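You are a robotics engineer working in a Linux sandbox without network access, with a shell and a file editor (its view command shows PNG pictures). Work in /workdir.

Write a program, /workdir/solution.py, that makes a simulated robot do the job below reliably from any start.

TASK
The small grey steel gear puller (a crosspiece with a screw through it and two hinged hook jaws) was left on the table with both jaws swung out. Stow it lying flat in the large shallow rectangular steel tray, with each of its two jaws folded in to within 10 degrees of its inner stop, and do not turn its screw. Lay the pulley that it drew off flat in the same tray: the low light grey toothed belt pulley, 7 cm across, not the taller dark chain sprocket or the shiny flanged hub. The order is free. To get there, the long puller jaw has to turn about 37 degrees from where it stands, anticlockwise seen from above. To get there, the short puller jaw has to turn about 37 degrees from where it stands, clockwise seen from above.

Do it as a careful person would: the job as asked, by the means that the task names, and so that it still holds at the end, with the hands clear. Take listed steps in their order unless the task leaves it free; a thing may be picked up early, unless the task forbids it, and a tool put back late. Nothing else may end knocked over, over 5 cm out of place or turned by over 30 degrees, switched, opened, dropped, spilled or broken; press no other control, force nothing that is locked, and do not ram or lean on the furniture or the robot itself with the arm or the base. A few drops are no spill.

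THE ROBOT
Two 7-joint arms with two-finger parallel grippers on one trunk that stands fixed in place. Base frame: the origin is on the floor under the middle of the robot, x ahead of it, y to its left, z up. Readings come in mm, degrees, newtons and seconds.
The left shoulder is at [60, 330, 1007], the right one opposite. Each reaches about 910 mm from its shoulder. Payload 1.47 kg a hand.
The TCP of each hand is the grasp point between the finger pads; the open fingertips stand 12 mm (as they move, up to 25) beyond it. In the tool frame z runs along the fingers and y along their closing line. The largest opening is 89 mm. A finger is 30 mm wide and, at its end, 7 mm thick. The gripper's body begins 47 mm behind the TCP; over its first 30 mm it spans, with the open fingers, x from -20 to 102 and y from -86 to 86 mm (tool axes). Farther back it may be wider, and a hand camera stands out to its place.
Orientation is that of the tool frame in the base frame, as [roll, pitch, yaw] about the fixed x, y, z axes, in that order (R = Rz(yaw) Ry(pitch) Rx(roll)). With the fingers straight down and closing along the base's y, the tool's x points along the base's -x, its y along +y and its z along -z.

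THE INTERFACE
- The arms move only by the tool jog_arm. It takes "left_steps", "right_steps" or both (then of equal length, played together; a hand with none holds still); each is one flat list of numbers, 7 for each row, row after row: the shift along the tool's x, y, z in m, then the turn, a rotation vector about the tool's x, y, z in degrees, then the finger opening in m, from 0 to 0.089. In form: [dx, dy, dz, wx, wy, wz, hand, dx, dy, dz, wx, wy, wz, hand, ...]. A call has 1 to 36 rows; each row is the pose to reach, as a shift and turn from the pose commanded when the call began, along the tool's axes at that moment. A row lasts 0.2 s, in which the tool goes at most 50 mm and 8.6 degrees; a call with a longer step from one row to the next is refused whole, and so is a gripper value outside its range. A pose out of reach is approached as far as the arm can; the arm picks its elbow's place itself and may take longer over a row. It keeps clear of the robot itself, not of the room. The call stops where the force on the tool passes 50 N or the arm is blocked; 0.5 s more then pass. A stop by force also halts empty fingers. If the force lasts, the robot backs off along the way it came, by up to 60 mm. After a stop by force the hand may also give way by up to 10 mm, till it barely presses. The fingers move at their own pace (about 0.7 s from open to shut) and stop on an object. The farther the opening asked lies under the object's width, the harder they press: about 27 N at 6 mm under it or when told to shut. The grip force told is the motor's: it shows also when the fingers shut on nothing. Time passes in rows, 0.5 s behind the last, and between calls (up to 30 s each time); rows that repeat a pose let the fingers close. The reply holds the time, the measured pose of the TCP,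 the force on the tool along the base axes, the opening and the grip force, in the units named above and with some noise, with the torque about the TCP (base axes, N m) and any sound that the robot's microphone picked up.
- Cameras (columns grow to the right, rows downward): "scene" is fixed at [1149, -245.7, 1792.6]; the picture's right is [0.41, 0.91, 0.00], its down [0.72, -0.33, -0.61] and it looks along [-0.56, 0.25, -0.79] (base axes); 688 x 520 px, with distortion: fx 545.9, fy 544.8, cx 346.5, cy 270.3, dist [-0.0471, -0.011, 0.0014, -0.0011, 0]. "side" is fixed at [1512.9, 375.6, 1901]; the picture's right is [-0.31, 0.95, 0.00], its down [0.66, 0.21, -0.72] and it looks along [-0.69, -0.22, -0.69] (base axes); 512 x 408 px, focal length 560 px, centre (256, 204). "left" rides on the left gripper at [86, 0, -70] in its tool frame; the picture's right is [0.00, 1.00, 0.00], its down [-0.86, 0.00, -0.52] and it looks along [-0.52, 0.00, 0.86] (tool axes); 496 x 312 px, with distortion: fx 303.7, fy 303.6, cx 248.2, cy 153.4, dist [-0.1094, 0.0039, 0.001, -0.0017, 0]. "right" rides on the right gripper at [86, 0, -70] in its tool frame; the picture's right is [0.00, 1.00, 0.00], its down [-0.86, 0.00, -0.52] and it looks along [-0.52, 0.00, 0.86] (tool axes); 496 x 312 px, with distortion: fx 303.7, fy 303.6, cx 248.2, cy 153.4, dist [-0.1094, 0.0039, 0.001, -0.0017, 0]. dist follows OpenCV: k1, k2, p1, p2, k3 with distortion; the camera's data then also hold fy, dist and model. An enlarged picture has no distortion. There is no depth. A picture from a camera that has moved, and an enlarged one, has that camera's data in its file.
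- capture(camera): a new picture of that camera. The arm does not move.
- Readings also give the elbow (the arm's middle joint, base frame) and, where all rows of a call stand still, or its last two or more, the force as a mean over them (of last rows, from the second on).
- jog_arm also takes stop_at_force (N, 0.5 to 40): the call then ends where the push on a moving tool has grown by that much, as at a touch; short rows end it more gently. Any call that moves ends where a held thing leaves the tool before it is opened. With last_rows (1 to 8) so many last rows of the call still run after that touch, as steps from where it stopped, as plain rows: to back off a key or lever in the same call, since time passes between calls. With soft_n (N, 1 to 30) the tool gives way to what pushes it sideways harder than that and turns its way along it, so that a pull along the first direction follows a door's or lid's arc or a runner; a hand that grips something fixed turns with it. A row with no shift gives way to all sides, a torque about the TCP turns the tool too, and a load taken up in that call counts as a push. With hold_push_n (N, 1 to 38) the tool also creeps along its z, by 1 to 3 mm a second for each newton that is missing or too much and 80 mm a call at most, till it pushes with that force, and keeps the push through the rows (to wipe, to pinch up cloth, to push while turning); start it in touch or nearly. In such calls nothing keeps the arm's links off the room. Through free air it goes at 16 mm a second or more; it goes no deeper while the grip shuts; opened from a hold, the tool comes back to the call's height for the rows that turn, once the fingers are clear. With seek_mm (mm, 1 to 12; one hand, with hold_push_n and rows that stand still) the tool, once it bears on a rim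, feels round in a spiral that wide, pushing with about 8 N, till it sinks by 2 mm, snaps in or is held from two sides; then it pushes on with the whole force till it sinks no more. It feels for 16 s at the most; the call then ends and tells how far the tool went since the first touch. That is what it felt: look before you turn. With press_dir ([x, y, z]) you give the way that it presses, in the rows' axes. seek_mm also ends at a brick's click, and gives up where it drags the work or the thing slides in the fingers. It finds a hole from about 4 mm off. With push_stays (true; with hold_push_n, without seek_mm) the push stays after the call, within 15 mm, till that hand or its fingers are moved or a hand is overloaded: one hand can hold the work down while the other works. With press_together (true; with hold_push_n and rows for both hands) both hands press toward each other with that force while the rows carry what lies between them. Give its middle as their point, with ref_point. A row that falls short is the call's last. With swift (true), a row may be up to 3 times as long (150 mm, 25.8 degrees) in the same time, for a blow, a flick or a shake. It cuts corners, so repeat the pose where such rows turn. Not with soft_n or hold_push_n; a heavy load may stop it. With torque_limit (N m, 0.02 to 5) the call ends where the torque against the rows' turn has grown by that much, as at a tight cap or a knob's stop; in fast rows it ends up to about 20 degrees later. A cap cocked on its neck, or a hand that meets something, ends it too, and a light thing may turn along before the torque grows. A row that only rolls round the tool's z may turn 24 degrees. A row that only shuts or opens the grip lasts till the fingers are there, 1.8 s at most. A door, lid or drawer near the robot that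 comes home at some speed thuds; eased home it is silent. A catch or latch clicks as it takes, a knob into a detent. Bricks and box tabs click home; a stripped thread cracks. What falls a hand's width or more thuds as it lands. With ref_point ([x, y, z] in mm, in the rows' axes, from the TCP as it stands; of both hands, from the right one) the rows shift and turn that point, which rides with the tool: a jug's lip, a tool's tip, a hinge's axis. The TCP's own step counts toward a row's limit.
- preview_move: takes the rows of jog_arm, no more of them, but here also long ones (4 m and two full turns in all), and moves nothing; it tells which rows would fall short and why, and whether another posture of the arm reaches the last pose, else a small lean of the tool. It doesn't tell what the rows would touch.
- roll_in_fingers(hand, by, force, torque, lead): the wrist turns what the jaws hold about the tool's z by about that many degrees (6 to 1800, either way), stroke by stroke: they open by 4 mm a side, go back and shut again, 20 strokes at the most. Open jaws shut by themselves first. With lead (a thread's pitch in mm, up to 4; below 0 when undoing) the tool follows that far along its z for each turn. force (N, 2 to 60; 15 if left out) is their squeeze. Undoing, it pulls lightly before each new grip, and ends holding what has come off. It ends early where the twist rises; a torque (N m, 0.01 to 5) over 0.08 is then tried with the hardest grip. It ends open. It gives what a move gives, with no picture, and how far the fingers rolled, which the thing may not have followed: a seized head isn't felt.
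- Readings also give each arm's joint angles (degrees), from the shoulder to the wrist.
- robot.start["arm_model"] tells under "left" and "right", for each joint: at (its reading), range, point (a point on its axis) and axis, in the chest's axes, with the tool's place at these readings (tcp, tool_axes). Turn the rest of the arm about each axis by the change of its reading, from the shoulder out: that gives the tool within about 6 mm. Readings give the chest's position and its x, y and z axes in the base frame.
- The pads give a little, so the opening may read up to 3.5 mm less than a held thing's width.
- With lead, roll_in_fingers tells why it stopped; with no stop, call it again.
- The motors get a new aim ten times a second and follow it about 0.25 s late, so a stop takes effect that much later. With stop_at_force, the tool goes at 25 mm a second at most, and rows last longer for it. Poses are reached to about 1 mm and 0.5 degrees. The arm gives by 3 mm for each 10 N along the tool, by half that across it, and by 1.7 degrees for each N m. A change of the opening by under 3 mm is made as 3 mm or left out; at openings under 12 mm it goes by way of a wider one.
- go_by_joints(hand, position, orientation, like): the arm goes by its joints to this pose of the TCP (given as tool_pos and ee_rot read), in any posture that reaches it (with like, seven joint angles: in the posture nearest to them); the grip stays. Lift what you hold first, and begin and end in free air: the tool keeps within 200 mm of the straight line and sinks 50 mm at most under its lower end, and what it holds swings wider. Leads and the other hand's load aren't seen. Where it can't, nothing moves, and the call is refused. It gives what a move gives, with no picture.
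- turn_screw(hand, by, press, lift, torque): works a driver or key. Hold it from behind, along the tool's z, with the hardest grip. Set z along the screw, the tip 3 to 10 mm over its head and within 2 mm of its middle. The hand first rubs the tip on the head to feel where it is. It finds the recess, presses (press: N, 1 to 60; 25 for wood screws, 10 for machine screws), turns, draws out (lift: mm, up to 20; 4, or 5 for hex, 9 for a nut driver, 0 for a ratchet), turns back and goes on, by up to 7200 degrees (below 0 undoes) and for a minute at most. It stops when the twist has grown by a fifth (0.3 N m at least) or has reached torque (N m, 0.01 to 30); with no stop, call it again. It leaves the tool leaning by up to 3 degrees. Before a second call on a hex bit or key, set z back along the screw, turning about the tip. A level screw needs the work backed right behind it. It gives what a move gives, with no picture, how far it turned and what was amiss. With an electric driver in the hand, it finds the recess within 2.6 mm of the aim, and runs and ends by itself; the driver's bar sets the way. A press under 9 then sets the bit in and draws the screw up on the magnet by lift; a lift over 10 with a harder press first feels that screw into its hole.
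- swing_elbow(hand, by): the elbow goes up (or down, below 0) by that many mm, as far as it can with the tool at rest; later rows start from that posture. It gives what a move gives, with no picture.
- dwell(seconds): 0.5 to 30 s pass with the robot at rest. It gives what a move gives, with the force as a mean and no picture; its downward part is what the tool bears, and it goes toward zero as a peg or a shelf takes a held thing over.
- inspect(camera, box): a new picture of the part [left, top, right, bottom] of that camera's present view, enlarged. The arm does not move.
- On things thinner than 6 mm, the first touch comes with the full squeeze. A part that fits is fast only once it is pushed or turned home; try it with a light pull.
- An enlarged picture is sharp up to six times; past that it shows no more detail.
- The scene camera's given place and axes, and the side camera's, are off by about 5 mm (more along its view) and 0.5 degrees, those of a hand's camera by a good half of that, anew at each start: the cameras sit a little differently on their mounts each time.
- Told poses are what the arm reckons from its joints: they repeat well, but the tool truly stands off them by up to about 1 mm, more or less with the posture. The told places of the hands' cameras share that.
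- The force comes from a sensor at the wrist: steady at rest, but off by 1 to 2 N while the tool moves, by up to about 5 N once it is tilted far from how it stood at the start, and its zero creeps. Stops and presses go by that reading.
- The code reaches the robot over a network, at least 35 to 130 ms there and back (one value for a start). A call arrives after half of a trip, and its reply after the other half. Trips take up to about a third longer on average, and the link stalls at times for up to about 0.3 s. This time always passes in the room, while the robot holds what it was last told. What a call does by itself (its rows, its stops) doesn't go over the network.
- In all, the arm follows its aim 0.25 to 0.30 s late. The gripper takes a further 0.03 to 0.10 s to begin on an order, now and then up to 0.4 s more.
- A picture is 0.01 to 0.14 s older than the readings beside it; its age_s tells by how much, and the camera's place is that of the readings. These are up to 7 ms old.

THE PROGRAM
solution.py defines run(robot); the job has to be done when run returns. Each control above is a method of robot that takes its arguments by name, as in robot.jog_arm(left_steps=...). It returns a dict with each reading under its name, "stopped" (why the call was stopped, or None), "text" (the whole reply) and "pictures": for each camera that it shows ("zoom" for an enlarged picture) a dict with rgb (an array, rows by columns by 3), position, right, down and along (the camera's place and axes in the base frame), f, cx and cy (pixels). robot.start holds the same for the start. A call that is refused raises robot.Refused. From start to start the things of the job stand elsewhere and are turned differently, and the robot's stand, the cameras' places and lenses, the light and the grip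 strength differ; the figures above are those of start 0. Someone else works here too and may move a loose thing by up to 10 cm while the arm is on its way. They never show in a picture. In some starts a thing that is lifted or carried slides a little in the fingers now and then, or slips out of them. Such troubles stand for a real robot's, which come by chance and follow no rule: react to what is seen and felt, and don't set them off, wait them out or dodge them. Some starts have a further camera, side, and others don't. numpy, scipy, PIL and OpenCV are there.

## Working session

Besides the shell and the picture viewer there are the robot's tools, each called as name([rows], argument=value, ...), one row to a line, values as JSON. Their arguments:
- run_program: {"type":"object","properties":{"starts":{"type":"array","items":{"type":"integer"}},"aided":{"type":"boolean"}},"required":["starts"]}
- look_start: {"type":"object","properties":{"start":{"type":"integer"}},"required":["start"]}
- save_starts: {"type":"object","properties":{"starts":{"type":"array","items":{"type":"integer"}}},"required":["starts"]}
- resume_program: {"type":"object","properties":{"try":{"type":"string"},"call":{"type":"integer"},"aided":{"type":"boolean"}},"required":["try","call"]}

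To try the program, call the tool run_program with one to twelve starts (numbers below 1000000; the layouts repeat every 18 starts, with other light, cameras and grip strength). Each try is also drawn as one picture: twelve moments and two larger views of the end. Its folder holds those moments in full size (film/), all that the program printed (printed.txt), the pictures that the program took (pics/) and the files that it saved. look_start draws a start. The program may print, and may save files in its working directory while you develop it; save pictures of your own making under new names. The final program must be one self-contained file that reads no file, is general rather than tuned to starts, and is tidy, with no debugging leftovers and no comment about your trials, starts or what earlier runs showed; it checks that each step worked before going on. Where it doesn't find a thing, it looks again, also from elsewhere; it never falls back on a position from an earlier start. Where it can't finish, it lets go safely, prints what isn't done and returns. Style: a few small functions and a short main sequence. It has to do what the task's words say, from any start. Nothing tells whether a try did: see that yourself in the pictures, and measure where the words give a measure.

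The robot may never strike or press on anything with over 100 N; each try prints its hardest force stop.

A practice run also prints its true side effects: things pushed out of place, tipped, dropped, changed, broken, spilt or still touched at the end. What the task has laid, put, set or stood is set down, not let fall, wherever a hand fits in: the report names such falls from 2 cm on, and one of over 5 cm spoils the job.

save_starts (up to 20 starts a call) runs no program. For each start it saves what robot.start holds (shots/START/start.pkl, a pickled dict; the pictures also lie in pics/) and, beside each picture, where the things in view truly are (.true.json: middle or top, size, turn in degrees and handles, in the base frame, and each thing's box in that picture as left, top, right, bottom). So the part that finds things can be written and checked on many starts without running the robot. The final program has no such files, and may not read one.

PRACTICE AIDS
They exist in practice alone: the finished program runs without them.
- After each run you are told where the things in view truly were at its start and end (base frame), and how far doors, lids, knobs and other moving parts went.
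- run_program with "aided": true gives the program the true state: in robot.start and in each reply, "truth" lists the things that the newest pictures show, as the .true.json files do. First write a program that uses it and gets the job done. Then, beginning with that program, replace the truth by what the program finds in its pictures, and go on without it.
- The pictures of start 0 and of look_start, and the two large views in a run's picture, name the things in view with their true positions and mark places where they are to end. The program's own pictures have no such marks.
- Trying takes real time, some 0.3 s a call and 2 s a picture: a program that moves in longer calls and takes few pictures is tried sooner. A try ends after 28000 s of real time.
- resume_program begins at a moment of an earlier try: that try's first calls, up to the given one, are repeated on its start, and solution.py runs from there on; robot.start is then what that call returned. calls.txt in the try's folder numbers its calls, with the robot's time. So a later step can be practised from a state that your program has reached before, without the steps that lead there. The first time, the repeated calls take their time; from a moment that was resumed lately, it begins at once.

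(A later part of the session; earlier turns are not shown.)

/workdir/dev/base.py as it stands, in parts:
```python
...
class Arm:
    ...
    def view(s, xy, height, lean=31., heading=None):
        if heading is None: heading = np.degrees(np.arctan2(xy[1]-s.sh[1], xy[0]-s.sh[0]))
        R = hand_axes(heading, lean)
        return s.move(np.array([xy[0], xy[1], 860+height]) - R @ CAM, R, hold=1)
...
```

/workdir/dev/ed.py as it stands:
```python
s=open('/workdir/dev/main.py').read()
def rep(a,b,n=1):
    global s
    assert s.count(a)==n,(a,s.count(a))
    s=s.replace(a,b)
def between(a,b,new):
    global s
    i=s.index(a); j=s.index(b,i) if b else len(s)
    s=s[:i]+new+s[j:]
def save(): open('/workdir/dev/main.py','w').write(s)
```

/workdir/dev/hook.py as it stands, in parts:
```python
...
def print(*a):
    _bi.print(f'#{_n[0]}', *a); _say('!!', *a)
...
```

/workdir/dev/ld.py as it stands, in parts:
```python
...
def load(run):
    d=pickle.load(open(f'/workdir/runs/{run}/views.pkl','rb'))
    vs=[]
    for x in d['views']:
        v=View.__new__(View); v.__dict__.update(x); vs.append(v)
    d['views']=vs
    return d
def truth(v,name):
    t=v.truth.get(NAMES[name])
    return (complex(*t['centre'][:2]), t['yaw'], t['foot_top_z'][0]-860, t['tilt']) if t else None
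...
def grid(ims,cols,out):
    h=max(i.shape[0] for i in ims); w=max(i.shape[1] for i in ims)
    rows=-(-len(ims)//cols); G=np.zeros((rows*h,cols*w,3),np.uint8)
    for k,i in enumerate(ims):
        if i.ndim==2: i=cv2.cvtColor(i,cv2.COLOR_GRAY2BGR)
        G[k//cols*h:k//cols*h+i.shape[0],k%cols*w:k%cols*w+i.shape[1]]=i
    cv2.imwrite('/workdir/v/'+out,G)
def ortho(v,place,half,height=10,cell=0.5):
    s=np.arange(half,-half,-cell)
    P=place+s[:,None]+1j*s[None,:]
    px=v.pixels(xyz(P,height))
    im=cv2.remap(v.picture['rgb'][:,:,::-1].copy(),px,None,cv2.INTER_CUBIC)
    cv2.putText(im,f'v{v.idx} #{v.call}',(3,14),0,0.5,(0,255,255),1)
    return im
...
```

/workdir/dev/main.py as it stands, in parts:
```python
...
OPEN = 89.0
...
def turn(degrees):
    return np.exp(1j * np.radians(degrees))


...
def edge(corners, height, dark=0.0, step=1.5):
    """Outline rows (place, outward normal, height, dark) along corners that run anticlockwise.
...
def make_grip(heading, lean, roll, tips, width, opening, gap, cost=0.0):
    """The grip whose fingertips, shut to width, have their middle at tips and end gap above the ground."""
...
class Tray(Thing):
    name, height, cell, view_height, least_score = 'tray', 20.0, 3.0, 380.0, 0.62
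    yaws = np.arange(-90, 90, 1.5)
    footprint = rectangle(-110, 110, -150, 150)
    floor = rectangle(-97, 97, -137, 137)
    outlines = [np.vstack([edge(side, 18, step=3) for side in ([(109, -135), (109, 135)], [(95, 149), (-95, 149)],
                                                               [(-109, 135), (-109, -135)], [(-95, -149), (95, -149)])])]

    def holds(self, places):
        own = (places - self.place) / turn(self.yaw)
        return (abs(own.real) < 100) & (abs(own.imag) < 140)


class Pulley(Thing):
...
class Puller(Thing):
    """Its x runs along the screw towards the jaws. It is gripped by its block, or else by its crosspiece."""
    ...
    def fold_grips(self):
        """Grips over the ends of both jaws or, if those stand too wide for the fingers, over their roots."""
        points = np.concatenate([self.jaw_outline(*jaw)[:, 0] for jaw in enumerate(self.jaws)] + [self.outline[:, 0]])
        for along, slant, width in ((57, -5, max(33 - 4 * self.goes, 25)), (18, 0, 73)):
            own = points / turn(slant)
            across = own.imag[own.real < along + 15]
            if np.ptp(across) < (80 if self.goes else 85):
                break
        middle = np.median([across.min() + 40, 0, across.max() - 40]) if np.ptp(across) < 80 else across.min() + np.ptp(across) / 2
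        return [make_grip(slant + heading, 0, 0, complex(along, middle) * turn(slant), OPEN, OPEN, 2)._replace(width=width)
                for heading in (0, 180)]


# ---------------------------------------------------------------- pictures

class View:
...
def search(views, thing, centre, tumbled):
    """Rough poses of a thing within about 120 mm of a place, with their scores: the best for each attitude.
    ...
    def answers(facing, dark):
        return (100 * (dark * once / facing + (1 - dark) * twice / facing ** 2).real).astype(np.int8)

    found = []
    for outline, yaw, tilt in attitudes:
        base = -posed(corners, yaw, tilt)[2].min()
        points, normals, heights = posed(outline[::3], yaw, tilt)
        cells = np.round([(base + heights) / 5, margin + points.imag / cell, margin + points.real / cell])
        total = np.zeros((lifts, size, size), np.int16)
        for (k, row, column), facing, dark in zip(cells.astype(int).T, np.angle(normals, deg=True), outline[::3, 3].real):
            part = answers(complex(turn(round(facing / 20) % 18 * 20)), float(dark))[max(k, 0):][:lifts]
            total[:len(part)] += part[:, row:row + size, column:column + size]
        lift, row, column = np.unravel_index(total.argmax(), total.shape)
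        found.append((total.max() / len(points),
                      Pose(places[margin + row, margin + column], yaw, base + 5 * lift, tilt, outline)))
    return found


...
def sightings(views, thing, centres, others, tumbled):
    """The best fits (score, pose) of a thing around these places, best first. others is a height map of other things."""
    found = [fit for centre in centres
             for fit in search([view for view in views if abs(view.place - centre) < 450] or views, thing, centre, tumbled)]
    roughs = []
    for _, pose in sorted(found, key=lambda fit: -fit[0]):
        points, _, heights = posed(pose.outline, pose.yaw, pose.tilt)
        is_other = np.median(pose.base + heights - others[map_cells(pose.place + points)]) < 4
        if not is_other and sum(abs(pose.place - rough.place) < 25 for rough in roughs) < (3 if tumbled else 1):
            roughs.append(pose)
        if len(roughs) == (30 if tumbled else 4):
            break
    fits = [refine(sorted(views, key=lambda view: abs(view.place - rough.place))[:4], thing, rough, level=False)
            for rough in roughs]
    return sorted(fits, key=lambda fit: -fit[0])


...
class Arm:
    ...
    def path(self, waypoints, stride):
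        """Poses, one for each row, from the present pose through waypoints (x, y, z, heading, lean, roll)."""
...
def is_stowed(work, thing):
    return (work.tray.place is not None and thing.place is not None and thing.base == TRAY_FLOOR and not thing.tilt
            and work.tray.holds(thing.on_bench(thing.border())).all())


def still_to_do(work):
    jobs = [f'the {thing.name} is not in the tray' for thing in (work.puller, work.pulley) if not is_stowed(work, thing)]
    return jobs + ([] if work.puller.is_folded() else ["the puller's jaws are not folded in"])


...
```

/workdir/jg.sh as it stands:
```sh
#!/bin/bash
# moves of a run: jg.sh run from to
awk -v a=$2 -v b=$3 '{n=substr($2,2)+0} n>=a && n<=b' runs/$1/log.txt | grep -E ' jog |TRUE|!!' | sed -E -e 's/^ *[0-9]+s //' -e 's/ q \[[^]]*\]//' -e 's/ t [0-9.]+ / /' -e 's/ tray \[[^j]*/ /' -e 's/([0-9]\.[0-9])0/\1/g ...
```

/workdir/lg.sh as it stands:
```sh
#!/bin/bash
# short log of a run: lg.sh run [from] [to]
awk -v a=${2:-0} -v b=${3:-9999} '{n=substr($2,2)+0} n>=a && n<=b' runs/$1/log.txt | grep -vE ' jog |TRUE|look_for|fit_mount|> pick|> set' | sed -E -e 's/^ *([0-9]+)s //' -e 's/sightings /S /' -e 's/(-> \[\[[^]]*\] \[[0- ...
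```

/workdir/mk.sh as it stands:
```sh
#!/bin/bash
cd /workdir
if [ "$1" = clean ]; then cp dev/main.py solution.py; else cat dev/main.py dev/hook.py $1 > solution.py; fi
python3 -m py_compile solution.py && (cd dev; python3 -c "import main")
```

```bash
cd /workdir/dev; cat > /tmp/e.py <<'E'
import sys; sys.path.insert(0,'/workdir/dev')
from ed import *
between("            if np.ptp(across) < (80 if self.goes else 85):","# ---------------------------------------------------------------- pictures",'''            if np.ptp(across) < (80 if self.goes % 2 else 85):
                break
        half = max(np.ptp(across) / 2, 40)
        tips = complex(along, np.clip(0, across.max() - half, across.min() + half)) * turn(slant)
        return [make_grip(slant + heading, 0, 0, tips, OPEN, OPEN, 2)._replace(width=width) for heading in (0, 180)]


''')
between("    outlines = [np.vstack([edge(side, 18, step=3)","\n    def holds",'''    outlines = [np.vstack([edge(sense * np.array(side), 18, step=3) for sense in (1, -1)
                           for side in ([(109, -135), (109, 135)], [(95, 149), (-95, 149)])])]
''')
rep('''        for (k, row, column), facing, dark in zip(cells.astype(int).T, np.angle(normals, deg=True), outline[::3, 3].real):
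            part = answers(complex(turn(round(facing / 20) % 18 * 20)), float(dark))[max(k, 0):][:lifts]''',
'''        facings = turn(np.round(np.angle(normals, deg=True) / 20) % 18 * 20)
        for (k, row, column), facing, dark in zip(cells.astype(int).T, facings, outline[::3, 3].real):
            part = answers(complex(facing), float(dark))[max(k, 0):][:lifts]''')
rep('''of a thing around these places, best first. others is a height map of other things."""
    found = [fit for centre in centres
             for fit in search([view for view in views if abs(view.place - centre) < 450] or views, thing, centre, tumbled)]
    roughs = []
''','''of a thing around these places, best first; others maps what else is there."""
    found, roughs = [], []
    for centre in centres:
        found += search([view for view in views if abs(view.place - centre) < 450] or views, thing, centre, tumbled)
''')
rep('''    jobs = [f'the {thing.name} is not in the tray' for thing in (work.puller, work.pulley) if not is_stowed(work, thing)]''',
'''    jobs = [f'the {thing.name} does not lie flat in the tray'
            for thing in (work.puller, work.pulley) if not is_stowed(work, thing)]''')
save()
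E
python3 /tmp/e.py; python3 mock.py 010_start13; awk 'length>120{print FILENAME": "FNR": "length}' main.py; cat > /tmp/c.py <<'E'
import sys,time; sys.path.insert(0,'/workdir/dev')
from ld import *
t=Puller()
for j in ([35,35],[44,29],[42,37],[45,45],[25,40],[20,-4],[-4,40]):
    t.jaws=j; print(j,t.fold_grips()[0])
d=load('012_start5'); vs=d['views'][56:60]; t=Puller(); t0=time.time()
for s,p in sightings(vs,t,[577.5+35.2j],d['others'].astype(np.float32),True)[:6]: print(round(s,2),np.round(p.place),round(p.yaw))
print(time.time()-t0)
for run,k,c in (('012_start13',118,624+13j),('012_start13',92,665-20j),('012_start5',101,622-100j)):
  d=load(run); vs=d['views'][k:k+4]; t=Pulley(); t0=time.time()
  print([(round(s,2),np.round(p.place),round(p.base),round(abs(p.tilt)),len(p.outline)) for s,p in sightings(vs,t,[c],d['others'].astype(np.float32),True)[:6]],time.time()-t0)
E
python3 /tmp/c.py
```

```text
010_start13
  puller 15s cost 17.5 right (180, 10, 0) h29 yaw -84 (549-336j) -140.0 True (6.4-6.4j)
  pulley 6s cost 29.0 right (0, 22, 0) h25 yaw 32 (666-296j) 10.0 True 
[35, 35] Grip(heading=-5, lean=0, roll=0, place=(56.777880847445736-5.027507276925448j), height=14.008927622589948, width=33, opening=89.0, cost=0.8)
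[44, 29] Grip(heading=0, lean=0, roll=0, place=(18-4.022014560782365j), height=14.008927622589944, width=73, opening=89.0, cost=0.8)
[42, 37] Grip(heading=0, lean=0, roll=0, place=(18-3.410759885681499j), height=14.008927622589944, width=73, opening=89.0, cost=0.8)
[45, 45] Grip(heading=0, lean=0, roll=0, place=(18-3.4582696657114895j), height=14.008927622589944, width=73, opening=89.0, cost=0.8)
[25, 40] Grip(heading=-5, lean=0, roll=0, place=(57.15963625279918-0.6640230268737207j), height=14.008927622589948, width=33, opening=89.0, cost=0.8)
[20, -4] Grip(heading=-5, lean=0, roll=0, place=(56.783097791229494-4.967877336616514j), height=14.008927622589948, width=33, opening=89.0, cost=0.8)
[-4, 40] Grip(heading=-5, lean=0, roll=0, place=(57.15963625279918-0.6640230268737207j), height=14.008927622589948, width=33, opening=89.0, cost=0.8)
0.75 (612-10j) -3
0.75 (612-10j) -3
0.75 (612-10j) -3
0.43 (545-88j) 134
0.38 (565+15j) -64
0.36 (668+19j) -60
25.11022663116455
[(0.8, (624+13j), 15, 25, 236), (0.8, (624+13j), 15, 25, 236), (0.8, (624+13j), 15, 25, 236), (0.62, (626+28j), 12, 17, 236), (0.46, (536-41j), 41, 4, 211), (0.44, (657-49j), 48, 49, 211)] 4.236149072647095
[(0.79, (665-20j), 23, 5, 236), (0.79, (665-20j), 23, 5, 236), (0.79, (665-20j), 23, 5, 236), (0.79, (665-20j), 23, 5, 236), (0.61, (658-39j), 17, 34, 236), (0.6, (670-38j), 19, 32, 236)] 3.0588459968566895
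[(0.8, (622-101j), 15, 27, 236), (0.8, (622-101j), 15, 27, 236), (0.79, (622-101j), 15, 27, 236), (0.55, (615-121j), 21, 23, 236), (0.55, (615-121j), 21, 23, 236), (0.55, (615-121j), 21, 23, 236)] 3.4564201831817627
```

```bash
cd /workdir; cp dev/main.py dev/main_v3.py; ./mk.sh; df -h . | tail -1
```

```text
/dev/vda        252G  3.5G   78G   5% /
```

run_program(starts=[1,3,4,6,8,9,11,16], aided=true)

```text
start 1: the program ran to its end; ended at 582 s after 299 calls; force stops 0; side effects: bright shaft was pushed out of place; picture: runs/013_start1/film.png
truly, at the start (base frame, mm): two-jaw gear puller middle [681.0, 61.0, 871.0], turned -65.0 degrees; drip tray top [653.0, -355.0, 864.0], turned -45.0 degrees; long puller jaw middle [662.0, 17.0, 868.0], turned to 35.0 degrees (shut -4.0, open 45.0); short puller jaw middle [723.0, 40.0, 868.0], turned to 35.0 degrees (shut -4.0, open 45.0); toothed timing pulley middle [645.0, 355.0, 873.0], turned 160.0 degrees; pitted thin-wall tube middle [542.0, 254.0, 925.0], turned 0.0 degrees; black step pulley middle [528.0, 174.0, 888.0], turned 0.0 degrees; split coupling cover middle [524.0, -90.0, 892.0], turned 0.0 degrees; wide steel tube middle [630.0, 260.0, 924.0], turned 0.0 degrees; flanged chain sprocket middle [631.0, 173.0, 887.0], turned 0.0 degrees; dark v-belt sheave middle [648.0, -96.0, 872.0], turned 0.0 degrees; puller forcing screw middle [661.0, 105.0, 868.0], turned to 1440.0 degrees (shut 0.0, open 6912.0); seamed steel pipe middle [712.0, 253.0, 925.0], turned 0.0 degrees
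truly, at the end (base frame, mm): two-jaw gear puller middle [617.0, -361.0, 875.0], turned 22.0 degrees; drip tray top [653.0, -355.0, 864.0], turned -45.0 degrees; long puller jaw middle [652.0, -370.0, 872.0], turned to -4.0 degrees (shut -4.0, open 45.0); short puller jaw middle [639.0, -336.0, 872.0], turned to -4.0 degrees (shut -4.0, open 45.0); toothed timing pulley middle [733.0, -318.0, 877.0], turned 1.0 degrees; pitted thin-wall tube middle [542.0, 254.0, 925.0], turned 0.0 degrees; black step pulley middle [528.0, 174.0, 888.0], turned 0.0 degrees; puller forcing screw middle [571.0, -379.0, 872.0], turned to 1440.0 degrees (shut 0.0, open 6912.0); wide steel tube middle [630.0, 260.0, 924.0], turned 0.0 degrees; split coupling cover middle [524.0, -90.0, 892.0], turned 0.0 degrees; flanged chain sprocket middle [631.0, 173.0, 887.0], turned 0.0 degrees; stainless drip tray middle [653.0, -355.0, 870.0], turned -45.0 degrees; seamed steel pipe middle [712.0, 253.0, 925.0], turned 0.0 degrees
truly, parts that move: long puller jaw turns from -4 (shut) to 45 (open) degrees: 35 at the start, -4 to 35.1 on the way, -4 at the end; short puller jaw turns from -4 (shut) to 45 (open) degrees: 35 at the start, -4 to 35 on the way, -4 at the end; puller forcing screw turns from 0 (shut) to 6912 (open) degrees: 1440 at the start, 1440 to 1440 on the way, 1440 at the end; bearing inner ring turns from 0 (shut) to 360 (open) degrees: 0 at the start, 0 to 0 on the way, 0 at the end; black valve button slides from 0 (shut) to 4 (open) mm: -0 at the start, -0 to -0 on the way, -0 at the end; puller screw point slides from 0 (shut) to 24 (open) mm: 5 at the start, 5 to 5 on the way, 5 at the end
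#178 Setback: the hand met something on its way down to the pulley

start 3: the program ran to its end; ended at 392 s after 194 calls; force stops 0; side effects: none; picture: runs/013_start3/film.png
truly, at the start (base frame, mm): two-jaw gear puller middle [595.0, 110.0, 871.0], turned -58.0 degrees; drip tray top [585.0, -291.0, 864.0], turned -64.0 degrees; long puller jaw middle [581.0, 64.0, 868.0], turned to 34.8 degrees (shut -4.0, open 45.0); short puller jaw middle [639.0, 95.0, 868.0], turned to 35.0 degrees (shut -4.0, open 45.0); toothed timing pulley middle [577.0, 395.0, 873.0], turned -172.0 degrees; pitted thin-wall tube middle [542.0, 304.0, 925.0], turned 0.0 degrees; split coupling cover middle [524.0, -40.0, 892.0], turned 0.0 degrees; black step pulley middle [528.0, 224.0, 888.0], turned 0.0 degrees; wide steel tube middle [630.0, 310.0, 924.0], turned 0.0 degrees; puller forcing screw middle [569.0, 152.0, 868.0], turned to 1440.0 degrees (shut 0.0, open 6912.0); flanged chain sprocket middle [631.0, 223.0, 887.0], turned 0.0 degrees; stainless drip tray middle [585.0, -291.0, 870.0], turned -64.0 degrees; dark v-belt sheave middle [648.0, -46.0, 872.0], turned 0.0 degrees; seamed steel pipe middle [712.0, 303.0, 925.0], turned 0.0 degrees; polished stepped shaft middle [673.0, 22.0, 873.0], turned 0.0 degrees; narrow rusty pipe middle [788.0, 305.0, 925.0], turned 0.0 degrees
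truly, at the end (base frame, mm): two-jaw gear puller middle [563.0, -303.0, 875.0], turned -149.0 degrees; drip tray top [585.0, -291.0, 864.0], turned -64.0 degrees; long puller jaw middle [527.0, -299.0, 872.0], turned to -4.0 degrees (shut -4.0, open 45.0); short puller jaw middle [545.0, -330.0, 872.0], turned to -4.0 degrees (shut -4.0, open 45.0); toothed timing pulley middle [678.0, -300.0, 877.0], turned -34.0 degrees; pitted thin-wall tube middle [542.0, 304.0, 925.0], turned 0.0 degrees; black step pulley middle [528.0, 224.0, 888.0], turned 0.0 degrees; wide steel tube middle [630.0, 310.0, 924.0], turned 0.0 degrees; stainless drip tray middle [585.0, -291.0, 870.0], turned -64.0 degrees; puller forcing screw middle [605.0, -277.0, 872.0], turned to 1440.0 degrees (shut 0.0, open 6912.0); flanged chain sprocket middle [631.0, 223.0, 887.0], turned 0.0 degrees; split coupling cover middle [524.0, -40.0, 892.0], turned 0.0 degrees; seamed steel pipe middle [712.0, 303.0, 925.0], turned 0.0 degrees
truly, parts that move: long puller jaw turns from -4 (shut) to 45 (open) degrees: 34.8 at the start, -4 to 34.8 on the way, -4 at the end; short puller jaw turns from -4 (shut) to 45 (open) degrees: 35 at the start, -4 to 35 on the way, -4 at the end; puller forcing screw turns from 0 (shut) to 6912 (open) degrees: 1440 at the start, 1440 to 1440 on the way, 1440 at the end; bearing inner ring turns from 0 (shut) to 360 (open) degrees: 0 at the start, 0 to 0 on the way, 0 at the end; black valve button slides from 0 (shut) to 4 (open) mm: -0 at the start, -0 to -0 on the way, -0 at the end

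start 4: the program ran to its end; ended at 444 s after 210 calls; force stops 0; side effects: none; picture: runs/013_start4/film.png
truly, at the start (base frame, mm): two-jaw gear puller middle [667.0, 116.0, 871.0], turned -56.0 degrees; drip tray top [674.0, -273.0, 864.0], turned 92.0 degrees; long puller jaw middle [655.0, 69.0, 868.0], turned to 35.0 degrees (shut -4.0, open 45.0); short puller jaw middle [711.0, 103.0, 868.0], turned to 35.0 degrees (shut -4.0, open 45.0); toothed timing pulley middle [758.0, 392.0, 873.0], turned -66.0 degrees; split coupling cover middle [524.0, -40.0, 892.0], turned 0.0 degrees; black step pulley middle [528.0, 224.0, 888.0], turned 0.0 degrees; pitted thin-wall tube middle [542.0, 304.0, 925.0], turned 0.0 degrees; dark v-belt sheave middle [648.0, -46.0, 872.0], turned 0.0 degrees; wide steel tube middle [630.0, 310.0, 924.0], turned 0.0 degrees; flanged chain sprocket middle [631.0, 223.0, 887.0], turned 0.0 degrees; puller forcing screw middle [639.0, 157.0, 868.0], turned to 1440.0 degrees (shut 0.0, open 6912.0); polished stepped shaft middle [673.0, 22.0, 873.0], turned 0.0 degrees; seamed steel pipe middle [712.0, 303.0, 925.0], turned 0.0 degrees; stainless drip tray middle [674.0, -273.0, 870.0], turned 92.0 degrees
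truly, at the end (base frame, mm): two-jaw gear puller middle [645.0, -280.0, 875.0], turned 32.0 degrees; drip tray top [674.0, -273.0, 864.0], turned 92.0 degrees; long puller jaw middle [681.0, -283.0, 872.0], turned to -4.0 degrees (shut -4.0, open 45.0); short puller jaw middle [662.0, -252.0, 872.0], turned to -4.0 degrees (shut -4.0, open 45.0); toothed timing pulley middle [765.0, -261.0, 877.0], turned 35.0 degrees; pitted thin-wall tube middle [542.0, 304.0, 925.0], turned 0.0 degrees; black step pulley middle [528.0, 224.0, 888.0], turned 0.0 degrees; wide steel tube middle [630.0, 310.0, 924.0], turned 0.0 degrees; puller forcing screw middle [603.0, -307.0, 872.0], turned to 1440.0 degrees (shut 0.0, open 6912.0); flanged chain sprocket middle [631.0, 223.0, 887.0], turned 0.0 degrees; split coupling cover middle [524.0, -40.0, 892.0], turned 0.0 degrees; seamed steel pipe middle [712.0, 303.0, 925.0], turned 0.0 degrees; stainless drip tray middle [674.0, -273.0, 870.0], turned 92.0 degrees
truly, parts that move: long puller jaw turns from -4 (shut) to 45 (open) degrees: 35 at the start, -4 to 35 on the way, -4 at the end; short puller jaw turns from -4 (shut) to 45 (open) degrees: 35 at the start, -4 to 35 on the way, -4 at the end; puller forcing screw turns from 0 (shut) to 6912 (open) degrees: 1440 at the start, 1440 to 1440 on the way, 1440 at the end; bearing inner ring turns from 0 (shut) to 360 (open) degrees: 0 at the start, 0 to 0 on the way, 0 at the end; black valve button slides from 0 (shut) to 4 (open) mm: -0 at the start, -0 to -0 on the way, -0 at the end; puller screw point slides from 0 (shut) to 24 (open) mm: 5 at the start, 5 to 5 on the way, 5 at the end

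start 6: the program ran to its end; ended at 1511 s after 889 calls; force stops 0; side effects: none; picture: runs/013_start6/film.png
truly, at the start (base frame, mm): two-jaw gear puller middle [667.0, 166.0, 871.0], turned -56.0 degrees; drip tray top [593.0, -292.0, 864.0], turned -86.0 degrees; long puller jaw middle [655.0, 119.0, 868.0], turned to 35.0 degrees (shut -4.0, open 45.0); short puller jaw middle [711.0, 153.0, 868.0], turned to 35.0 degrees (shut -4.0, open 45.0); toothed timing pulley middle [642.0, 451.0, 873.0], turned -27.0 degrees; split coupling cover middle [524.0, 10.0, 892.0], turned 0.0 degrees; black step pulley middle [528.0, 274.0, 888.0], turned 0.0 degrees; pitted thin-wall tube middle [542.0, 354.0, 925.0], turned 0.0 degrees; dark v-belt sheave middle [648.0, 4.0, 872.0], turned 0.0 degrees; wide steel tube middle [630.0, 360.0, 924.0], turned 0.0 degrees; flanged chain sprocket middle [631.0, 273.0, 887.0], turned 0.0 degrees; puller forcing screw middle [639.0, 207.0, 868.0], turned to 1440.0 degrees (shut 0.0, open 6912.0); stainless drip tray middle [593.0, -292.0, 870.0], turned -86.0 degrees; polished stepped shaft middle [673.0, 72.0, 873.0], turned 0.0 degrees
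truly, at the end (base frame, mm): two-jaw gear puller middle [561.0, -312.0, 875.0], turned 34.0 degrees; drip tray top [593.0, -292.0, 864.0], turned -86.0 degrees; long puller jaw middle [598.0, -314.0, 872.0], turned to -4.0 degrees (shut -4.0, open 45.0); short puller jaw middle [578.0, -283.0, 872.0], turned to -3.6 degrees (shut -4.0, open 45.0); toothed timing pulley middle [671.0, -255.0, 877.0], turned 161.0 degrees; pitted thin-wall tube middle [542.0, 354.0, 925.0], turned -1.0 degrees; puller forcing screw middle [521.0, -340.0, 872.0], turned to 1439.7 degrees (shut 0.0, open 6912.0); black step pulley middle [528.0, 274.0, 888.0], turned 0.0 degrees; wide steel tube middle [630.0, 360.0, 924.0], turned 0.0 degrees; stainless drip tray middle [593.0, -292.0, 870.0], turned -86.0 degrees; flanged chain sprocket middle [631.0, 273.0, 887.0], turned 0.0 degrees; seamed steel pipe middle [712.0, 353.0, 925.0], turned 0.0 degrees
truly, parts that move: long puller jaw turns from -4 (shut) to 45 (open) degrees: 35 at the start, -4 to 35 on the way, -4 at the end; short puller jaw turns from -4 (shut) to 45 (open) degrees: 35 at the start, -4 to 37 on the way, -3.6 at the end; puller forcing screw turns from 0 (shut) to 6912 (open) degrees: 1440 at the start, 1439.7 to 1440 on the way, 1439.7 at the end; bearing inner ring turns from 0 (shut) to 360 (open) degrees: 0 at the start, 0 to 0 on the way, 0 at the end; black valve button slides from 0 (shut) to 4 (open) mm: -0 at the start, -0 to -0 on the way, -0 at the end; puller screw point slides from 0 (shut) to 24 (open) mm: 5 at the start, 5 to 5 on the way, 5 at the end
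#95 Setback: the puller slipped out of the fingers
#234 Setback: the left hand was held up on its way
#341 Setback: the pulley slipped out of the fingers
#438 Setback: the left hand was held up on its way
#537 Setback: the left hand was held up on its way
#639 Setback: the hand met something on its way down to the pulley
#739 Setback: the left hand was held up on its way

start 8: the program ran to its end; ended at 467 s after 223 calls; force stops 0; side effects: none; picture: runs/013_start8/film.png
truly, at the start (base frame, mm): two-jaw gear puller middle [667.0, 116.0, 871.0], turned -56.0 degrees; drip tray top [590.0, -285.0, 864.0], turned -90.0 degrees; long puller jaw middle [655.0, 69.0, 868.0], turned to 35.0 degrees (shut -4.0, open 45.0); short puller jaw middle [711.0, 103.0, 868.0], turned to 35.0 degrees (shut -4.0, open 45.0); toothed timing pulley middle [713.0, 228.0, 873.0], turned 0.0 degrees; black step pulley middle [528.0, 224.0, 888.0], turned 0.0 degrees; pitted thin-wall tube middle [542.0, 304.0, 925.0], turned 0.0 degrees; split coupling cover middle [524.0, -40.0, 892.0], turned 0.0 degrees; flanged chain sprocket middle [631.0, 223.0, 887.0], turned 0.0 degrees; wide steel tube middle [630.0, 310.0, 924.0], turned 0.0 degrees; puller forcing screw middle [639.0, 157.0, 868.0], turned to 1440.0 degrees (shut 0.0, open 6912.0); dark v-belt sheave middle [648.0, -46.0, 872.0], turned 0.0 degrees; stainless drip tray middle [590.0, -285.0, 870.0], turned -90.0 degrees; polished stepped shaft middle [673.0, 22.0, 873.0], turned 0.0 degrees; seamed steel pipe middle [712.0, 303.0, 925.0], turned 0.0 degrees
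truly, at the end (base frame, mm): two-jaw gear puller middle [559.0, -293.0, 875.0], turned 22.0 degrees; drip tray top [590.0, -285.0, 864.0], turned -90.0 degrees; long puller jaw middle [595.0, -302.0, 872.0], turned to -4.0 degrees (shut -4.0, open 45.0); short puller jaw middle [582.0, -268.0, 872.0], turned to -3.5 degrees (shut -4.0, open 45.0); toothed timing pulley middle [670.0, -244.0, 877.0], turned 47.0 degrees; pitted thin-wall tube middle [542.0, 304.0, 925.0], turned 0.0 degrees; puller forcing screw middle [514.0, -312.0, 872.0], turned to 1440.0 degrees (shut 0.0, open 6912.0); black step pulley middle [528.0, 224.0, 888.0], turned 0.0 degrees; wide steel tube middle [630.0, 310.0, 924.0], turned 0.0 degrees; stainless drip tray middle [590.0, -285.0, 870.0], turned -90.0 degrees; flanged chain sprocket middle [631.0, 223.0, 887.0], turned 0.0 degrees; split coupling cover middle [524.0, -40.0, 892.0], turned 0.0 degrees; seamed steel pipe middle [712.0, 303.0, 925.0], turned 0.0 degrees
truly, parts that move: long puller jaw turns from -4 (shut) to 45 (open) degrees: 35 at the start, -4 to 35 on the way, -4 at the end; short puller jaw turns from -4 (shut) to 45 (open) degrees: 35 at the start, -3.5 to 35.1 on the way, -3.5 at the end; puller forcing screw turns from 0 (shut) to 6912 (open) degrees: 1440 at the start, 1440 to 1440 on the way, 1440 at the end; bearing inner ring turns from 0 (shut) to 360 (open) degrees: 0 at the start, 0 to 0 on the way, 0 at the end; black valve button slides from 0 (shut) to 4 (open) mm: -0 at the start, -0 to -0 on the way, -0 at the end; puller screw point slides from 0 (shut) to 24 (open) mm: 5 at the start, 5 to 5 on the way, 5 at the end

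start 9: the program ran to its end; ended at 450 s after 213 calls; force stops 0; side effects: none; picture: runs/013_start9/film.png
truly, at the start (base frame, mm): two-jaw gear puller middle [667.0, 166.0, 871.0], turned -56.0 degrees; drip tray top [656.0, -269.0, 864.0], turned 41.0 degrees; long puller jaw middle [655.0, 119.0, 868.0], turned to 35.0 degrees (shut -4.0, open 45.0); short puller jaw middle [711.0, 153.0, 868.0], turned to 35.0 degrees (shut -4.0, open 45.0); toothed timing pulley middle [706.0, 482.0, 873.0], turned 53.0 degrees; black step pulley middle [528.0, 274.0, 888.0], turned 0.0 degrees; pitted thin-wall tube middle [542.0, 354.0, 925.0], turned 0.0 degrees; split coupling cover middle [524.0, 10.0, 892.0], turned 0.0 degrees; wide steel tube middle [630.0, 360.0, 924.0], turned 0.0 degrees; flanged chain sprocket middle [631.0, 273.0, 887.0], turned 0.0 degrees; puller forcing screw middle [639.0, 207.0, 868.0], turned to 1440.0 degrees (shut 0.0, open 6912.0); dark v-belt sheave middle [648.0, 4.0, 872.0], turned 0.0 degrees; seamed steel pipe middle [712.0, 353.0, 925.0], turned 0.0 degrees; polished stepped shaft middle [673.0, 72.0, 873.0], turned 0.0 degrees; stainless drip tray middle [656.0, -269.0, 870.0], turned 41.0 degrees; bearing inner ring middle [787.0, 21.0, 892.0], turned to 0.0 degrees (shut 0.0, open 360.0)
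truly, at the end (base frame, mm): two-jaw gear puller middle [629.0, -250.0, 875.0], turned -17.0 degrees; drip tray top [656.0, -269.0, 864.0], turned 41.0 degrees; long puller jaw middle [651.0, -279.0, 872.0], turned to -4.0 degrees (shut -4.0, open 45.0); short puller jaw middle [663.0, -244.0, 872.0], turned to -1.6 degrees (shut -4.0, open 45.0); toothed timing pulley middle [732.0, -307.0, 877.0], turned -168.0 degrees; pitted thin-wall tube middle [542.0, 354.0, 925.0], turned 0.0 degrees; black step pulley middle [528.0, 274.0, 888.0], turned 0.0 degrees; wide steel tube middle [630.0, 360.0, 924.0], turned 0.0 degrees; puller forcing screw middle [582.0, -236.0, 872.0], turned to 1440.0 degrees (shut 0.0, open 6912.0); flanged chain sprocket middle [631.0, 273.0, 887.0], turned 0.0 degrees; stainless drip tray middle [656.0, -269.0, 870.0], turned 41.0 degrees; seamed steel pipe middle [712.0, 353.0, 925.0], turned 0.0 degrees
truly, parts that move: long puller jaw turns from -4 (shut) to 45 (open) degrees: 35 at the start, -4 to 35 on the way, -4 at the end; short puller jaw turns from -4 (shut) to 45 (open) degrees: 35 at the start, -1.6 to 35 on the way, -1.6 at the end; puller forcing screw turns from 0 (shut) to 6912 (open) degrees: 1440 at the start, 1440 to 1440 on the way, 1440 at the end; bearing inner ring turns from 0 (shut) to 360 (open) degrees: 0 at the start, 0 to 0 on the way, 0 at the end; black valve button slides from 0 (shut) to 4 (open) mm: -0 at the start, -0 to -0 on the way, -0 at the end; puller screw point slides from 0 (shut) to 24 (open) mm: 5 at the start, 5 to 5 on the way, 5 at the end

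start 11: the program ran to its end; ended at 737 s after 409 calls; force stops 0; side effects: bright shaft was pushed out of place; picture: runs/013_start11/film.png
truly, at the start (base frame, mm): two-jaw gear puller middle [717.0, 166.0, 871.0], turned -56.0 degrees; drip tray top [726.0, -245.0, 864.0], turned 23.0 degrees; long puller jaw middle [705.0, 119.0, 868.0], turned to 35.0 degrees (shut -4.0, open 45.0); short puller jaw middle [761.0, 153.0, 868.0], turned to 35.0 degrees (shut -4.0, open 45.0); toothed timing pulley middle [613.0, 159.0, 873.0], turned 138.0 degrees; split coupling cover middle [574.0, 10.0, 892.0], turned 0.0 degrees; black step pulley middle [578.0, 274.0, 888.0], turned 0.0 degrees; pitted thin-wall tube middle [592.0, 354.0, 925.0], turned 0.0 degrees; dark v-belt sheave middle [698.0, 4.0, 872.0], turned 0.0 degrees; polished stepped shaft middle [723.0, 72.0, 873.0], turned 0.0 degrees; flanged chain sprocket middle [681.0, 273.0, 887.0], turned 0.0 degrees; puller forcing screw middle [689.0, 207.0, 868.0], turned to 1440.0 degrees (shut 0.0, open 6912.0); wide steel tube middle [680.0, 360.0, 924.0], turned 0.0 degrees; stainless drip tray middle [726.0, -245.0, 870.0], turned 23.0 degrees
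truly, at the end (base frame, mm): two-jaw gear puller middle [713.0, -210.0, 875.0], turned -36.0 degrees; drip tray top [726.0, -245.0, 864.0], turned 23.0 degrees; long puller jaw middle [724.0, -245.0, 872.0], turned to -4.0 degrees (shut -4.0, open 45.0); short puller jaw middle [746.0, -216.0, 872.0], turned to -4.0 degrees (shut -4.0, open 45.0); toothed timing pulley middle [788.0, -305.0, 877.0], turned 30.0 degrees; pitted thin-wall tube middle [592.0, 354.0, 925.0], turned 0.0 degrees; black step pulley middle [578.0, 274.0, 888.0], turned 0.0 degrees; wide steel tube middle [680.0, 360.0, 924.0], turned 0.0 degrees; flanged chain sprocket middle [681.0, 273.0, 887.0], turned 0.0 degrees
truly, parts that move: long puller jaw turns from -4 (shut) to 45 (open) degrees: 35 at the start, -4 to 35 on the way, -4 at the end; short puller jaw turns from -4 (shut) to 45 (open) degrees: 35 at the start, -4 to 44.7 on the way, -4 at the end; puller forcing screw turns from 0 (shut) to 6912 (open) degrees: 1440 at the start, 1439.5 to 1440 on the way, 1439.5 at the end; bearing inner ring turns from 0 (shut) to 360 (open) degrees: 0 at the start, 0 to 0 on the way, 0 at the end; puller screw point slides from 0 (shut) to 24 (open) mm: 5 at the start, 5 to 5 on the way, 5 at the end
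#96 Setback: the puller slipped out of the fingers
#188 Setback: the puller slipped out of the fingers

start 16: the program ran to its end; ended at 419 s after 190 calls; force stops 0; side effects: none; picture: runs/013_start16/film.png
truly, at the start (base frame, mm): two-jaw gear puller middle [717.0, 168.0, 871.0], turned -40.0 degrees; drip tray top [560.0, -269.0, 864.0], turned -78.0 degrees; long puller jaw middle [718.0, 119.0, 868.0], turned to 35.0 degrees (shut -4.0, open 45.0); short puller jaw middle [764.0, 167.0, 868.0], turned to 35.0 degrees (shut -4.0, open 45.0); toothed timing pulley middle [583.0, 460.0, 873.0], turned -160.0 degrees; split coupling cover middle [524.0, 10.0, 892.0], turned 0.0 degrees; stainless drip tray middle [560.0, -269.0, 870.0], turned -78.0 degrees; black step pulley middle [528.0, 274.0, 888.0], turned 0.0 degrees; pitted thin-wall tube middle [542.0, 354.0, 925.0], turned 0.0 degrees; dark v-belt sheave middle [648.0, 4.0, 872.0], turned 0.0 degrees; wide steel tube middle [630.0, 360.0, 924.0], turned 0.0 degrees; flanged chain sprocket middle [631.0, 273.0, 887.0], turned 0.0 degrees; polished stepped shaft middle [673.0, 72.0, 873.0], turned 0.0 degrees
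truly, at the end (base frame, mm): two-jaw gear puller middle [527.0, -286.0, 875.0], turned 41.0 degrees; drip tray top [560.0, -269.0, 864.0], turned -78.0 degrees; long puller jaw middle [564.0, -283.0, 872.0], turned to -4.0 degrees (shut -4.0, open 45.0); short puller jaw middle [540.0, -255.0, 872.0], turned to -4.0 degrees (shut -4.0, open 45.0); toothed timing pulley middle [632.0, -222.0, 877.0], turned -100.0 degrees; pitted thin-wall tube middle [542.0, 354.0, 925.0], turned 0.0 degrees; puller forcing screw middle [490.0, -318.0, 872.0], turned to 1440.0 degrees (shut 0.0, open 6912.0); black step pulley middle [528.0, 274.0, 888.0], turned 0.0 degrees; wide steel tube middle [630.0, 360.0, 924.0], turned 0.0 degrees; stainless drip tray middle [560.0, -269.0, 870.0], turned -78.0 degrees; flanged chain sprocket middle [631.0, 273.0, 887.0], turned 0.0 degrees; seamed steel pipe middle [712.0, 353.0, 925.0], turned 0.0 degrees
truly, parts that move: long puller jaw turns from -4 (shut) to 45 (open) degrees: 35 at the start, -4 to 35 on the way, -4 at the end; short puller jaw turns from -4 (shut) to 45 (open) degrees: 35 at the start, -4 to 35.1 on the way, -4 at the end; bearing inner ring turns from 0 (shut) to 360 (open) degrees: 0 at the start, 0 to 0 on the way, 0 at the end; puller forcing screw turns from 0 (shut) to 6912 (open) degrees: 1440 at the start, 1440 to 1440 on the way, 1440 at the end; black valve button slides from 0 (shut) to 4 (open) mm: -0 at the start, -0 to -0 on the way, -0 at the end; puller screw point slides from 0 (shut) to 24 (open) mm: 5 at the start, 5 to 5 on the way, 5 at the end
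```

```bash
cd /workdir; cat > mv.py <<'E'
# what else moved: python3 mv.py RUN
import sys; sys.path.insert(0,'/workdir/dev')
from ld import *
for run in sys.argv[1:]:
    d=load(run); last={}; print(run)
    for v in d['views']:
        for n,t in v.truth.items():
            if 'puller' in n or 'timing' in n or 'centre' not in t: continue
            c=np.array([*t['centre'],t.get('yaw',0)])
            if n in last and abs(c-last[n]).max()>1.5: print(f'  v{v.idx} #{v.call}',n,last[n],'->',c)
            if n not in last or abs(c-last[n]).max()>1.5: last[n]=c
E
python3 mv.py 013_start1 013_start11 013_start6; ./lg.sh 013_start1 60 180 | tail -22; ./jg.sh 013_start1 150 178 | cut -c1-170
```

```text
013_start1
  v34 #106 polished stepped shaft [673. -28. 873.   0.] -> [673. -36. 873.  -2.]
013_start11
  v34 #101 polished stepped shaft [723.  72. 873.   0.] -> [723.  70. 873.   0.]
  v103 #298 polished stepped shaft [723.  70. 873.   0.] -> [723.  64. 873.  -2.]
013_start6
  v34 #100 polished stepped shaft [673.  72. 873.   0.] -> [673.  70. 873.   0.]
#108 measure_jaws -> 30 36
#108 plan_move puller -> 16 right g(0 l0 r0 h26) 9.05 (618,-362) 20 True
#108 way_out -> (0.0,0.0)
#113 refine1 v36 puller 0.90 (0.6,-0.8) 0.40
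#116 refine1 v37 puller 0.82 (-0.2,-0.7) 0.75
#122 refine1 v38 tray 0.94 (-4.1,-2.7) -0.46
#130 S v40 2 puller -> 0.82 <(619,-362) y19 b3.5 t(-1,2)> 0.39
#130 measure_jaws -> 30 36
#130 plan_fold -> 2.82 right g(-5 l0 r0 h14)
#130 > fold_jaws right
#133 refine1 v41 puller 0.91 (-0.7,-0.5) 0.34
#136 refine1 v42 puller 0.00 (0.0,0.0) 0.00
#150 S v44 2 puller -> 0.86 <(615,-362) y21 b2.9 t(-3,1)> 0.44
#150 measure_jaws -> -4.50 -2.50
#150 plan_move pulley -> 31 left g(0 l0 r0 h21) 44 (586,54) -70 False
#155 refine1 v45 pulley 0.87 (1.3,-0.7) 0.00
#158 refine1 v46 pulley 0.96 (1.2,-0.8) 0.00
#171 S v48 2 pulley -> 0.73 <(583,54) y0.0 b1.2 t(3,3)>
#171 plan_move pulley -> 17 right g(0 l0 r0 h21) 64 (731,-319) 10 True
#176 refine1 v49 pulley 0.82 (0.8,-0.6) 0.00
#178 !! Setback: the hand met something on its way down to the pulley
#178 > survey
#151 jog r 4 [563 -317 1159] [-180 -31 1.6] w 88 0.1 F [-0.9 -0.1 0.0]
#152 jog r 7 [339 -329 1160] [179 -0.1 -0.2] w 88 0.1 F [-0.7 -0.2 -0.4]
#153 jog l 10 [643 354 1159] [178 -1.0 44] w 88 0.0 F [0.1 0.0 0.7]
#154 jog l 7 [642 355 971] [-179 -0.1 44] w 88 0.0 F [0.1 -0.1 0.5]
#156 jog l 15 7 [645 354 911] [-179 -0.1 44] w 82 0.0 F [0.1 -0.2 0.6]
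#157 jog l 9 7 [645 354 881] [-179 -0.1 44] w 82 0.0 F [0.1 -0.1 0.8]
#159 jog l 4 [645 354 882] [179 0.0 44] w 72 0.5 F [-0.4 0.0 0.4]
#160 jog l 4 [645 354 882] [180 0.0 44] w 70 28 F [-1.3 -0.3 2.7]
#160 TRUE puller [617, -361, 875] y22 t0 pulley [646, 354, 873] y160 t0 jaws/screw [-4.0, -4.0, 1440]
#161 jog l 2 [644 354 892] [180 0.1 44] w 70 28 F [0.0 0.0 -3.7]
#161 TRUE puller [617, -361, 875] y22 t0 pulley [644, 354, 883] y160 t0 jaws/screw [-4.0, -4.0, 1440]
#162 jog l 7 [644 353 1026] [180 0.0 44] w 70 27 F [0.0 -0.1 -3.8]
#162 TRUE puller [617, -361, 875] y22 t0 pulley [644, 354, 1017] y160 t0 jaws/screw [-4.0, -4.0, 1440]
#163 jog l 20 [585 54 939] [179 -0.3 -70] w 70 28 F [0.2 -0.3 -3.5]
#163 TRUE puller [617, -361, 875] y22 t0 pulley [586, 54, 931] y46 t1 jaws/screw [-4.0, -4.0, 1440]
#164 jog l 18 6 [585 54 881] [-179 0.1 -70] w 70 28 F [-0.4 0.8 -2.0] ODD ["stopped in row 16 (left hand): touch
#164 TRUE puller [617, -361, 875] y22 t0 pulley [586, 54, 873] y46 t0 jaws/screw [-4.0, -4.0, 1440]
#165 jog l 4 [586 54 881] [-179 0.1 -70] w 85 0.0 F [-0.1 0.1 0.7]
#166 jog l 3 [586 54 931] [179 0.1 -69] w 85 0.0 F [-0.1 -0.2 0.5]
#167 jog l 5 [585 54 1055] [-180 -0.1 -70] w 85 0.1 F [0.1 0.1 0.2]
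#168 jog l 10 [516 43 1055] [179 -31 -32] w 88 0.0 F [0.0 0.0 0.3]
#170 jog l 4 [554 118 1056] [-179 -30 -23] w 88 0.2 F [-0.1 0.1 0.6]
#172 jog l 4 [553 118 1160] [179 -31 -23] w 88 0.1 F [-0.3 0.1 0.7]
#173 jog l 9 [340 329 1160] [-180 0.0 0.2] w 88 0.0 F [0.3 0.0 0.8]
#174 jog r 14 [584 54 1159] [173 -11 64] w 88 0.0 F [-0.9 0.1 -0.2]
#175 jog r 8 [585 53 971] [179 0.0 64] w 88 0.1 F [-0.5 -0.3 -0.1]
#177 jog r 15 7 [586 53 911] [-180 -0.2 63] w 82 0.0 F [-0.5 -0.2 0.2]
#177 TRUE puller [617, -361, 875] y22 t0 pulley [641, 47, 873] y47 t0 jaws/screw [-4.0, -4.0, 1440]
#178 jog r 9 7 [587 54 899] [179 -0.1 63] w 83 0.3 F [-1.1 -0.4 2.3] ODD ["stopped in row 6 (right hand): touch
#178 !! Setback: the hand met something on its way down to the pulley
```

```bash
cd /workdir; cat > /tmp/c.py <<'E'
import sys; sys.path.insert(0,'/workdir/dev')
from ld import *
ims=[]
for run in ('013_start1','013_start11'):
    d=load(run); V=d['views']
    if run=='013_start1': print(list(V[-1].truth))
    print({k:v for k,v in V[0].truth['polished stepped shaft'].items() if k!='box'},V[-1].truth['polished stepped shaft'])
    p=complex(*V[0].truth['polished stepped shaft']['centre'][:2])
    a=min(V[:26],key=lambda v:abs(v.place-p)); b=min(V[-45:],key=lambda v:abs(v.place-p)+1000*(v.height<350)); print(len(V))
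    ims+=[ortho(a,p,190,cell=0.7),ortho(b,p,190,cell=0.7)]
grid(ims,2,'a.png')
E
python3 /tmp/c.py; ./jg.sh 013_start1 84 104 | cut -c1-150;
```

```text
['two-jaw gear puller', 'drip tray', 'long puller jaw', 'short puller jaw', 'toothed timing pulley', 'pitted thin-wall tube', 'black step pulley', 'split coupling cover', 'wide steel tube', 'flanged chain sprocket', 'dark v-belt sheave', 'puller forcing screw', 'seamed steel pipe', 'polished stepped shaft', 'stainless drip tray', 'bearing inner ring', 'black pillow block bearing', 'corroded stub shaft', 'bright flanged hub', 'narrow rusty pipe', 'hitch pin clip', 'square tube offcut', 'push-button air valve', 'black valve button', 'puller screw point']
{'name': 'polished stepped shaft', 'centre': [673.0, -28.0, 873.0], 'size': [344.0, 27.0, 27.0], 'yaw': 0.0, 'tilt': 6, 'foot_top_z': [859.0, 888.0]} {'name': 'polished stepped shaft', 'centre': [673.0, -36.0, 873.0], 'size': [344.0, 27.0, 27.0], 'yaw': -2.0, 'tilt': 28, 'foot_top_z': [855.0, 892.0]}
93
{'name': 'polished stepped shaft', 'centre': [723.0, 72.0, 873.0], 'size': [344.0, 27.0, 27.0], 'yaw': 0.0, 'tilt': 6, 'foot_top_z': [859.0, 888.0]} {'name': 'polished stepped shaft', 'centre': [723.0, 64.0, 873.0], 'size': [344.0, 27.0, 27.0], 'yaw': -2.0, 'tilt': 28, 'foot_top_z': [855.0, 892.0]}
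133
#85 jog l 7 [587 309 1055] [179 -31 -2.1] w 88 0.0 F [0.0 -0.1 0.5]
#87 jog l 4 [584 394 1056] [179 -30 6.9] w 88 0.1 F [0.1 -0.2 0.6]
#89 jog l 15 [676 71 1055] [-176 -3.3 -65] w 88 0.1 F [-0.2 -0.3 0.2]
#90 jog l 5 [676 72 976] [-180 -0.4 -65] w 88 0.1 F [0.4 -0.4 0.4]
#92 jog l 15 7 [675 72 916] [-179 0.0 -65] w 56 0.1 F [-0.1 0.2 0.5]
#93 jog l 9 7 [675 72 886] [-179 0.1 -65] w 56 0.0 F [0.2 0.1 0.6]
#95 jog l 4 [675 72 886] [-179 0.1 -65] w 42 0.6 F [0.3 0.5 0.4]
#95 TRUE puller [681, 60, 871] y-65 t0 pulley [645, 355, 873] y160 t0 jaws/screw [35, 35, 1440]
#96 jog l 4 [675 72 886] [-179 0.1 -65] w 41 27 F [-1.1 0.3 1.3]
#96 TRUE puller [680, 60, 871] y-66 t0 pulley [645, 355, 873] y160 t0 jaws/screw [35, 35, 1440]
#97 jog l 4 10 [677 63 886] [179 0.1 -65] w 41 28 F [-0.2 1.0 -2.1]
#97 TRUE puller [682, 51, 871] y-66 t0 pulley [645, 355, 873] y160 t0 jaws/screw [31, 35, 1440]
#98 jog l 2 [678 63 899] [179 0.0 -65] w 41 27 F [0.0 -0.1 -2.3]
#98 TRUE puller [683, 51, 885] y-66 t0 pulley [645, 355, 873] y160 t0 jaws/screw [31, 35, 1440]
#99 jog l 5 [678 64 973] [180 0.0 -65] w 41 27 F [0.1 0.0 -2.3]
#99 TRUE puller [683, 52, 958] y-66 t0 pulley [645, 355, 873] y160 t0 jaws/screw [31, 35, 1440]
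#100 jog l 14 [584 52 937] [179 -0.2 9.9] w 41 28 F [0.2 0.1 -2.0]
#100 TRUE puller [598, 53, 922] y10 t1 pulley [645, 355, 873] y160 t0 jaws/screw [31, 35, 1440]
#101 jog l 16 6 [586 53 886] [179 -0.1 9.9] w 41 27 F [0.1 0.0 -1.6] ODD ["stopped in row 14 (left hand): touch
#101 TRUE puller [599, 54, 871] y10 t0 pulley [645, 355, 873] y160 t0 jaws/screw [31, 35, 1440]
#102 jog l 4 [586 53 886] [179 -0.1 9.9] w 54 0.1 F [0.3 -0.2 0.5]
#103 jog l 3 [586 52 936] [-179 0.2 10] w 54 0.0 F [0.2 0.0 0.2]
#104 jog l 5 [586 52 1055] [-179 -0.1 10] w 54 0.1 F [0.2 -0.1 0.2]
```

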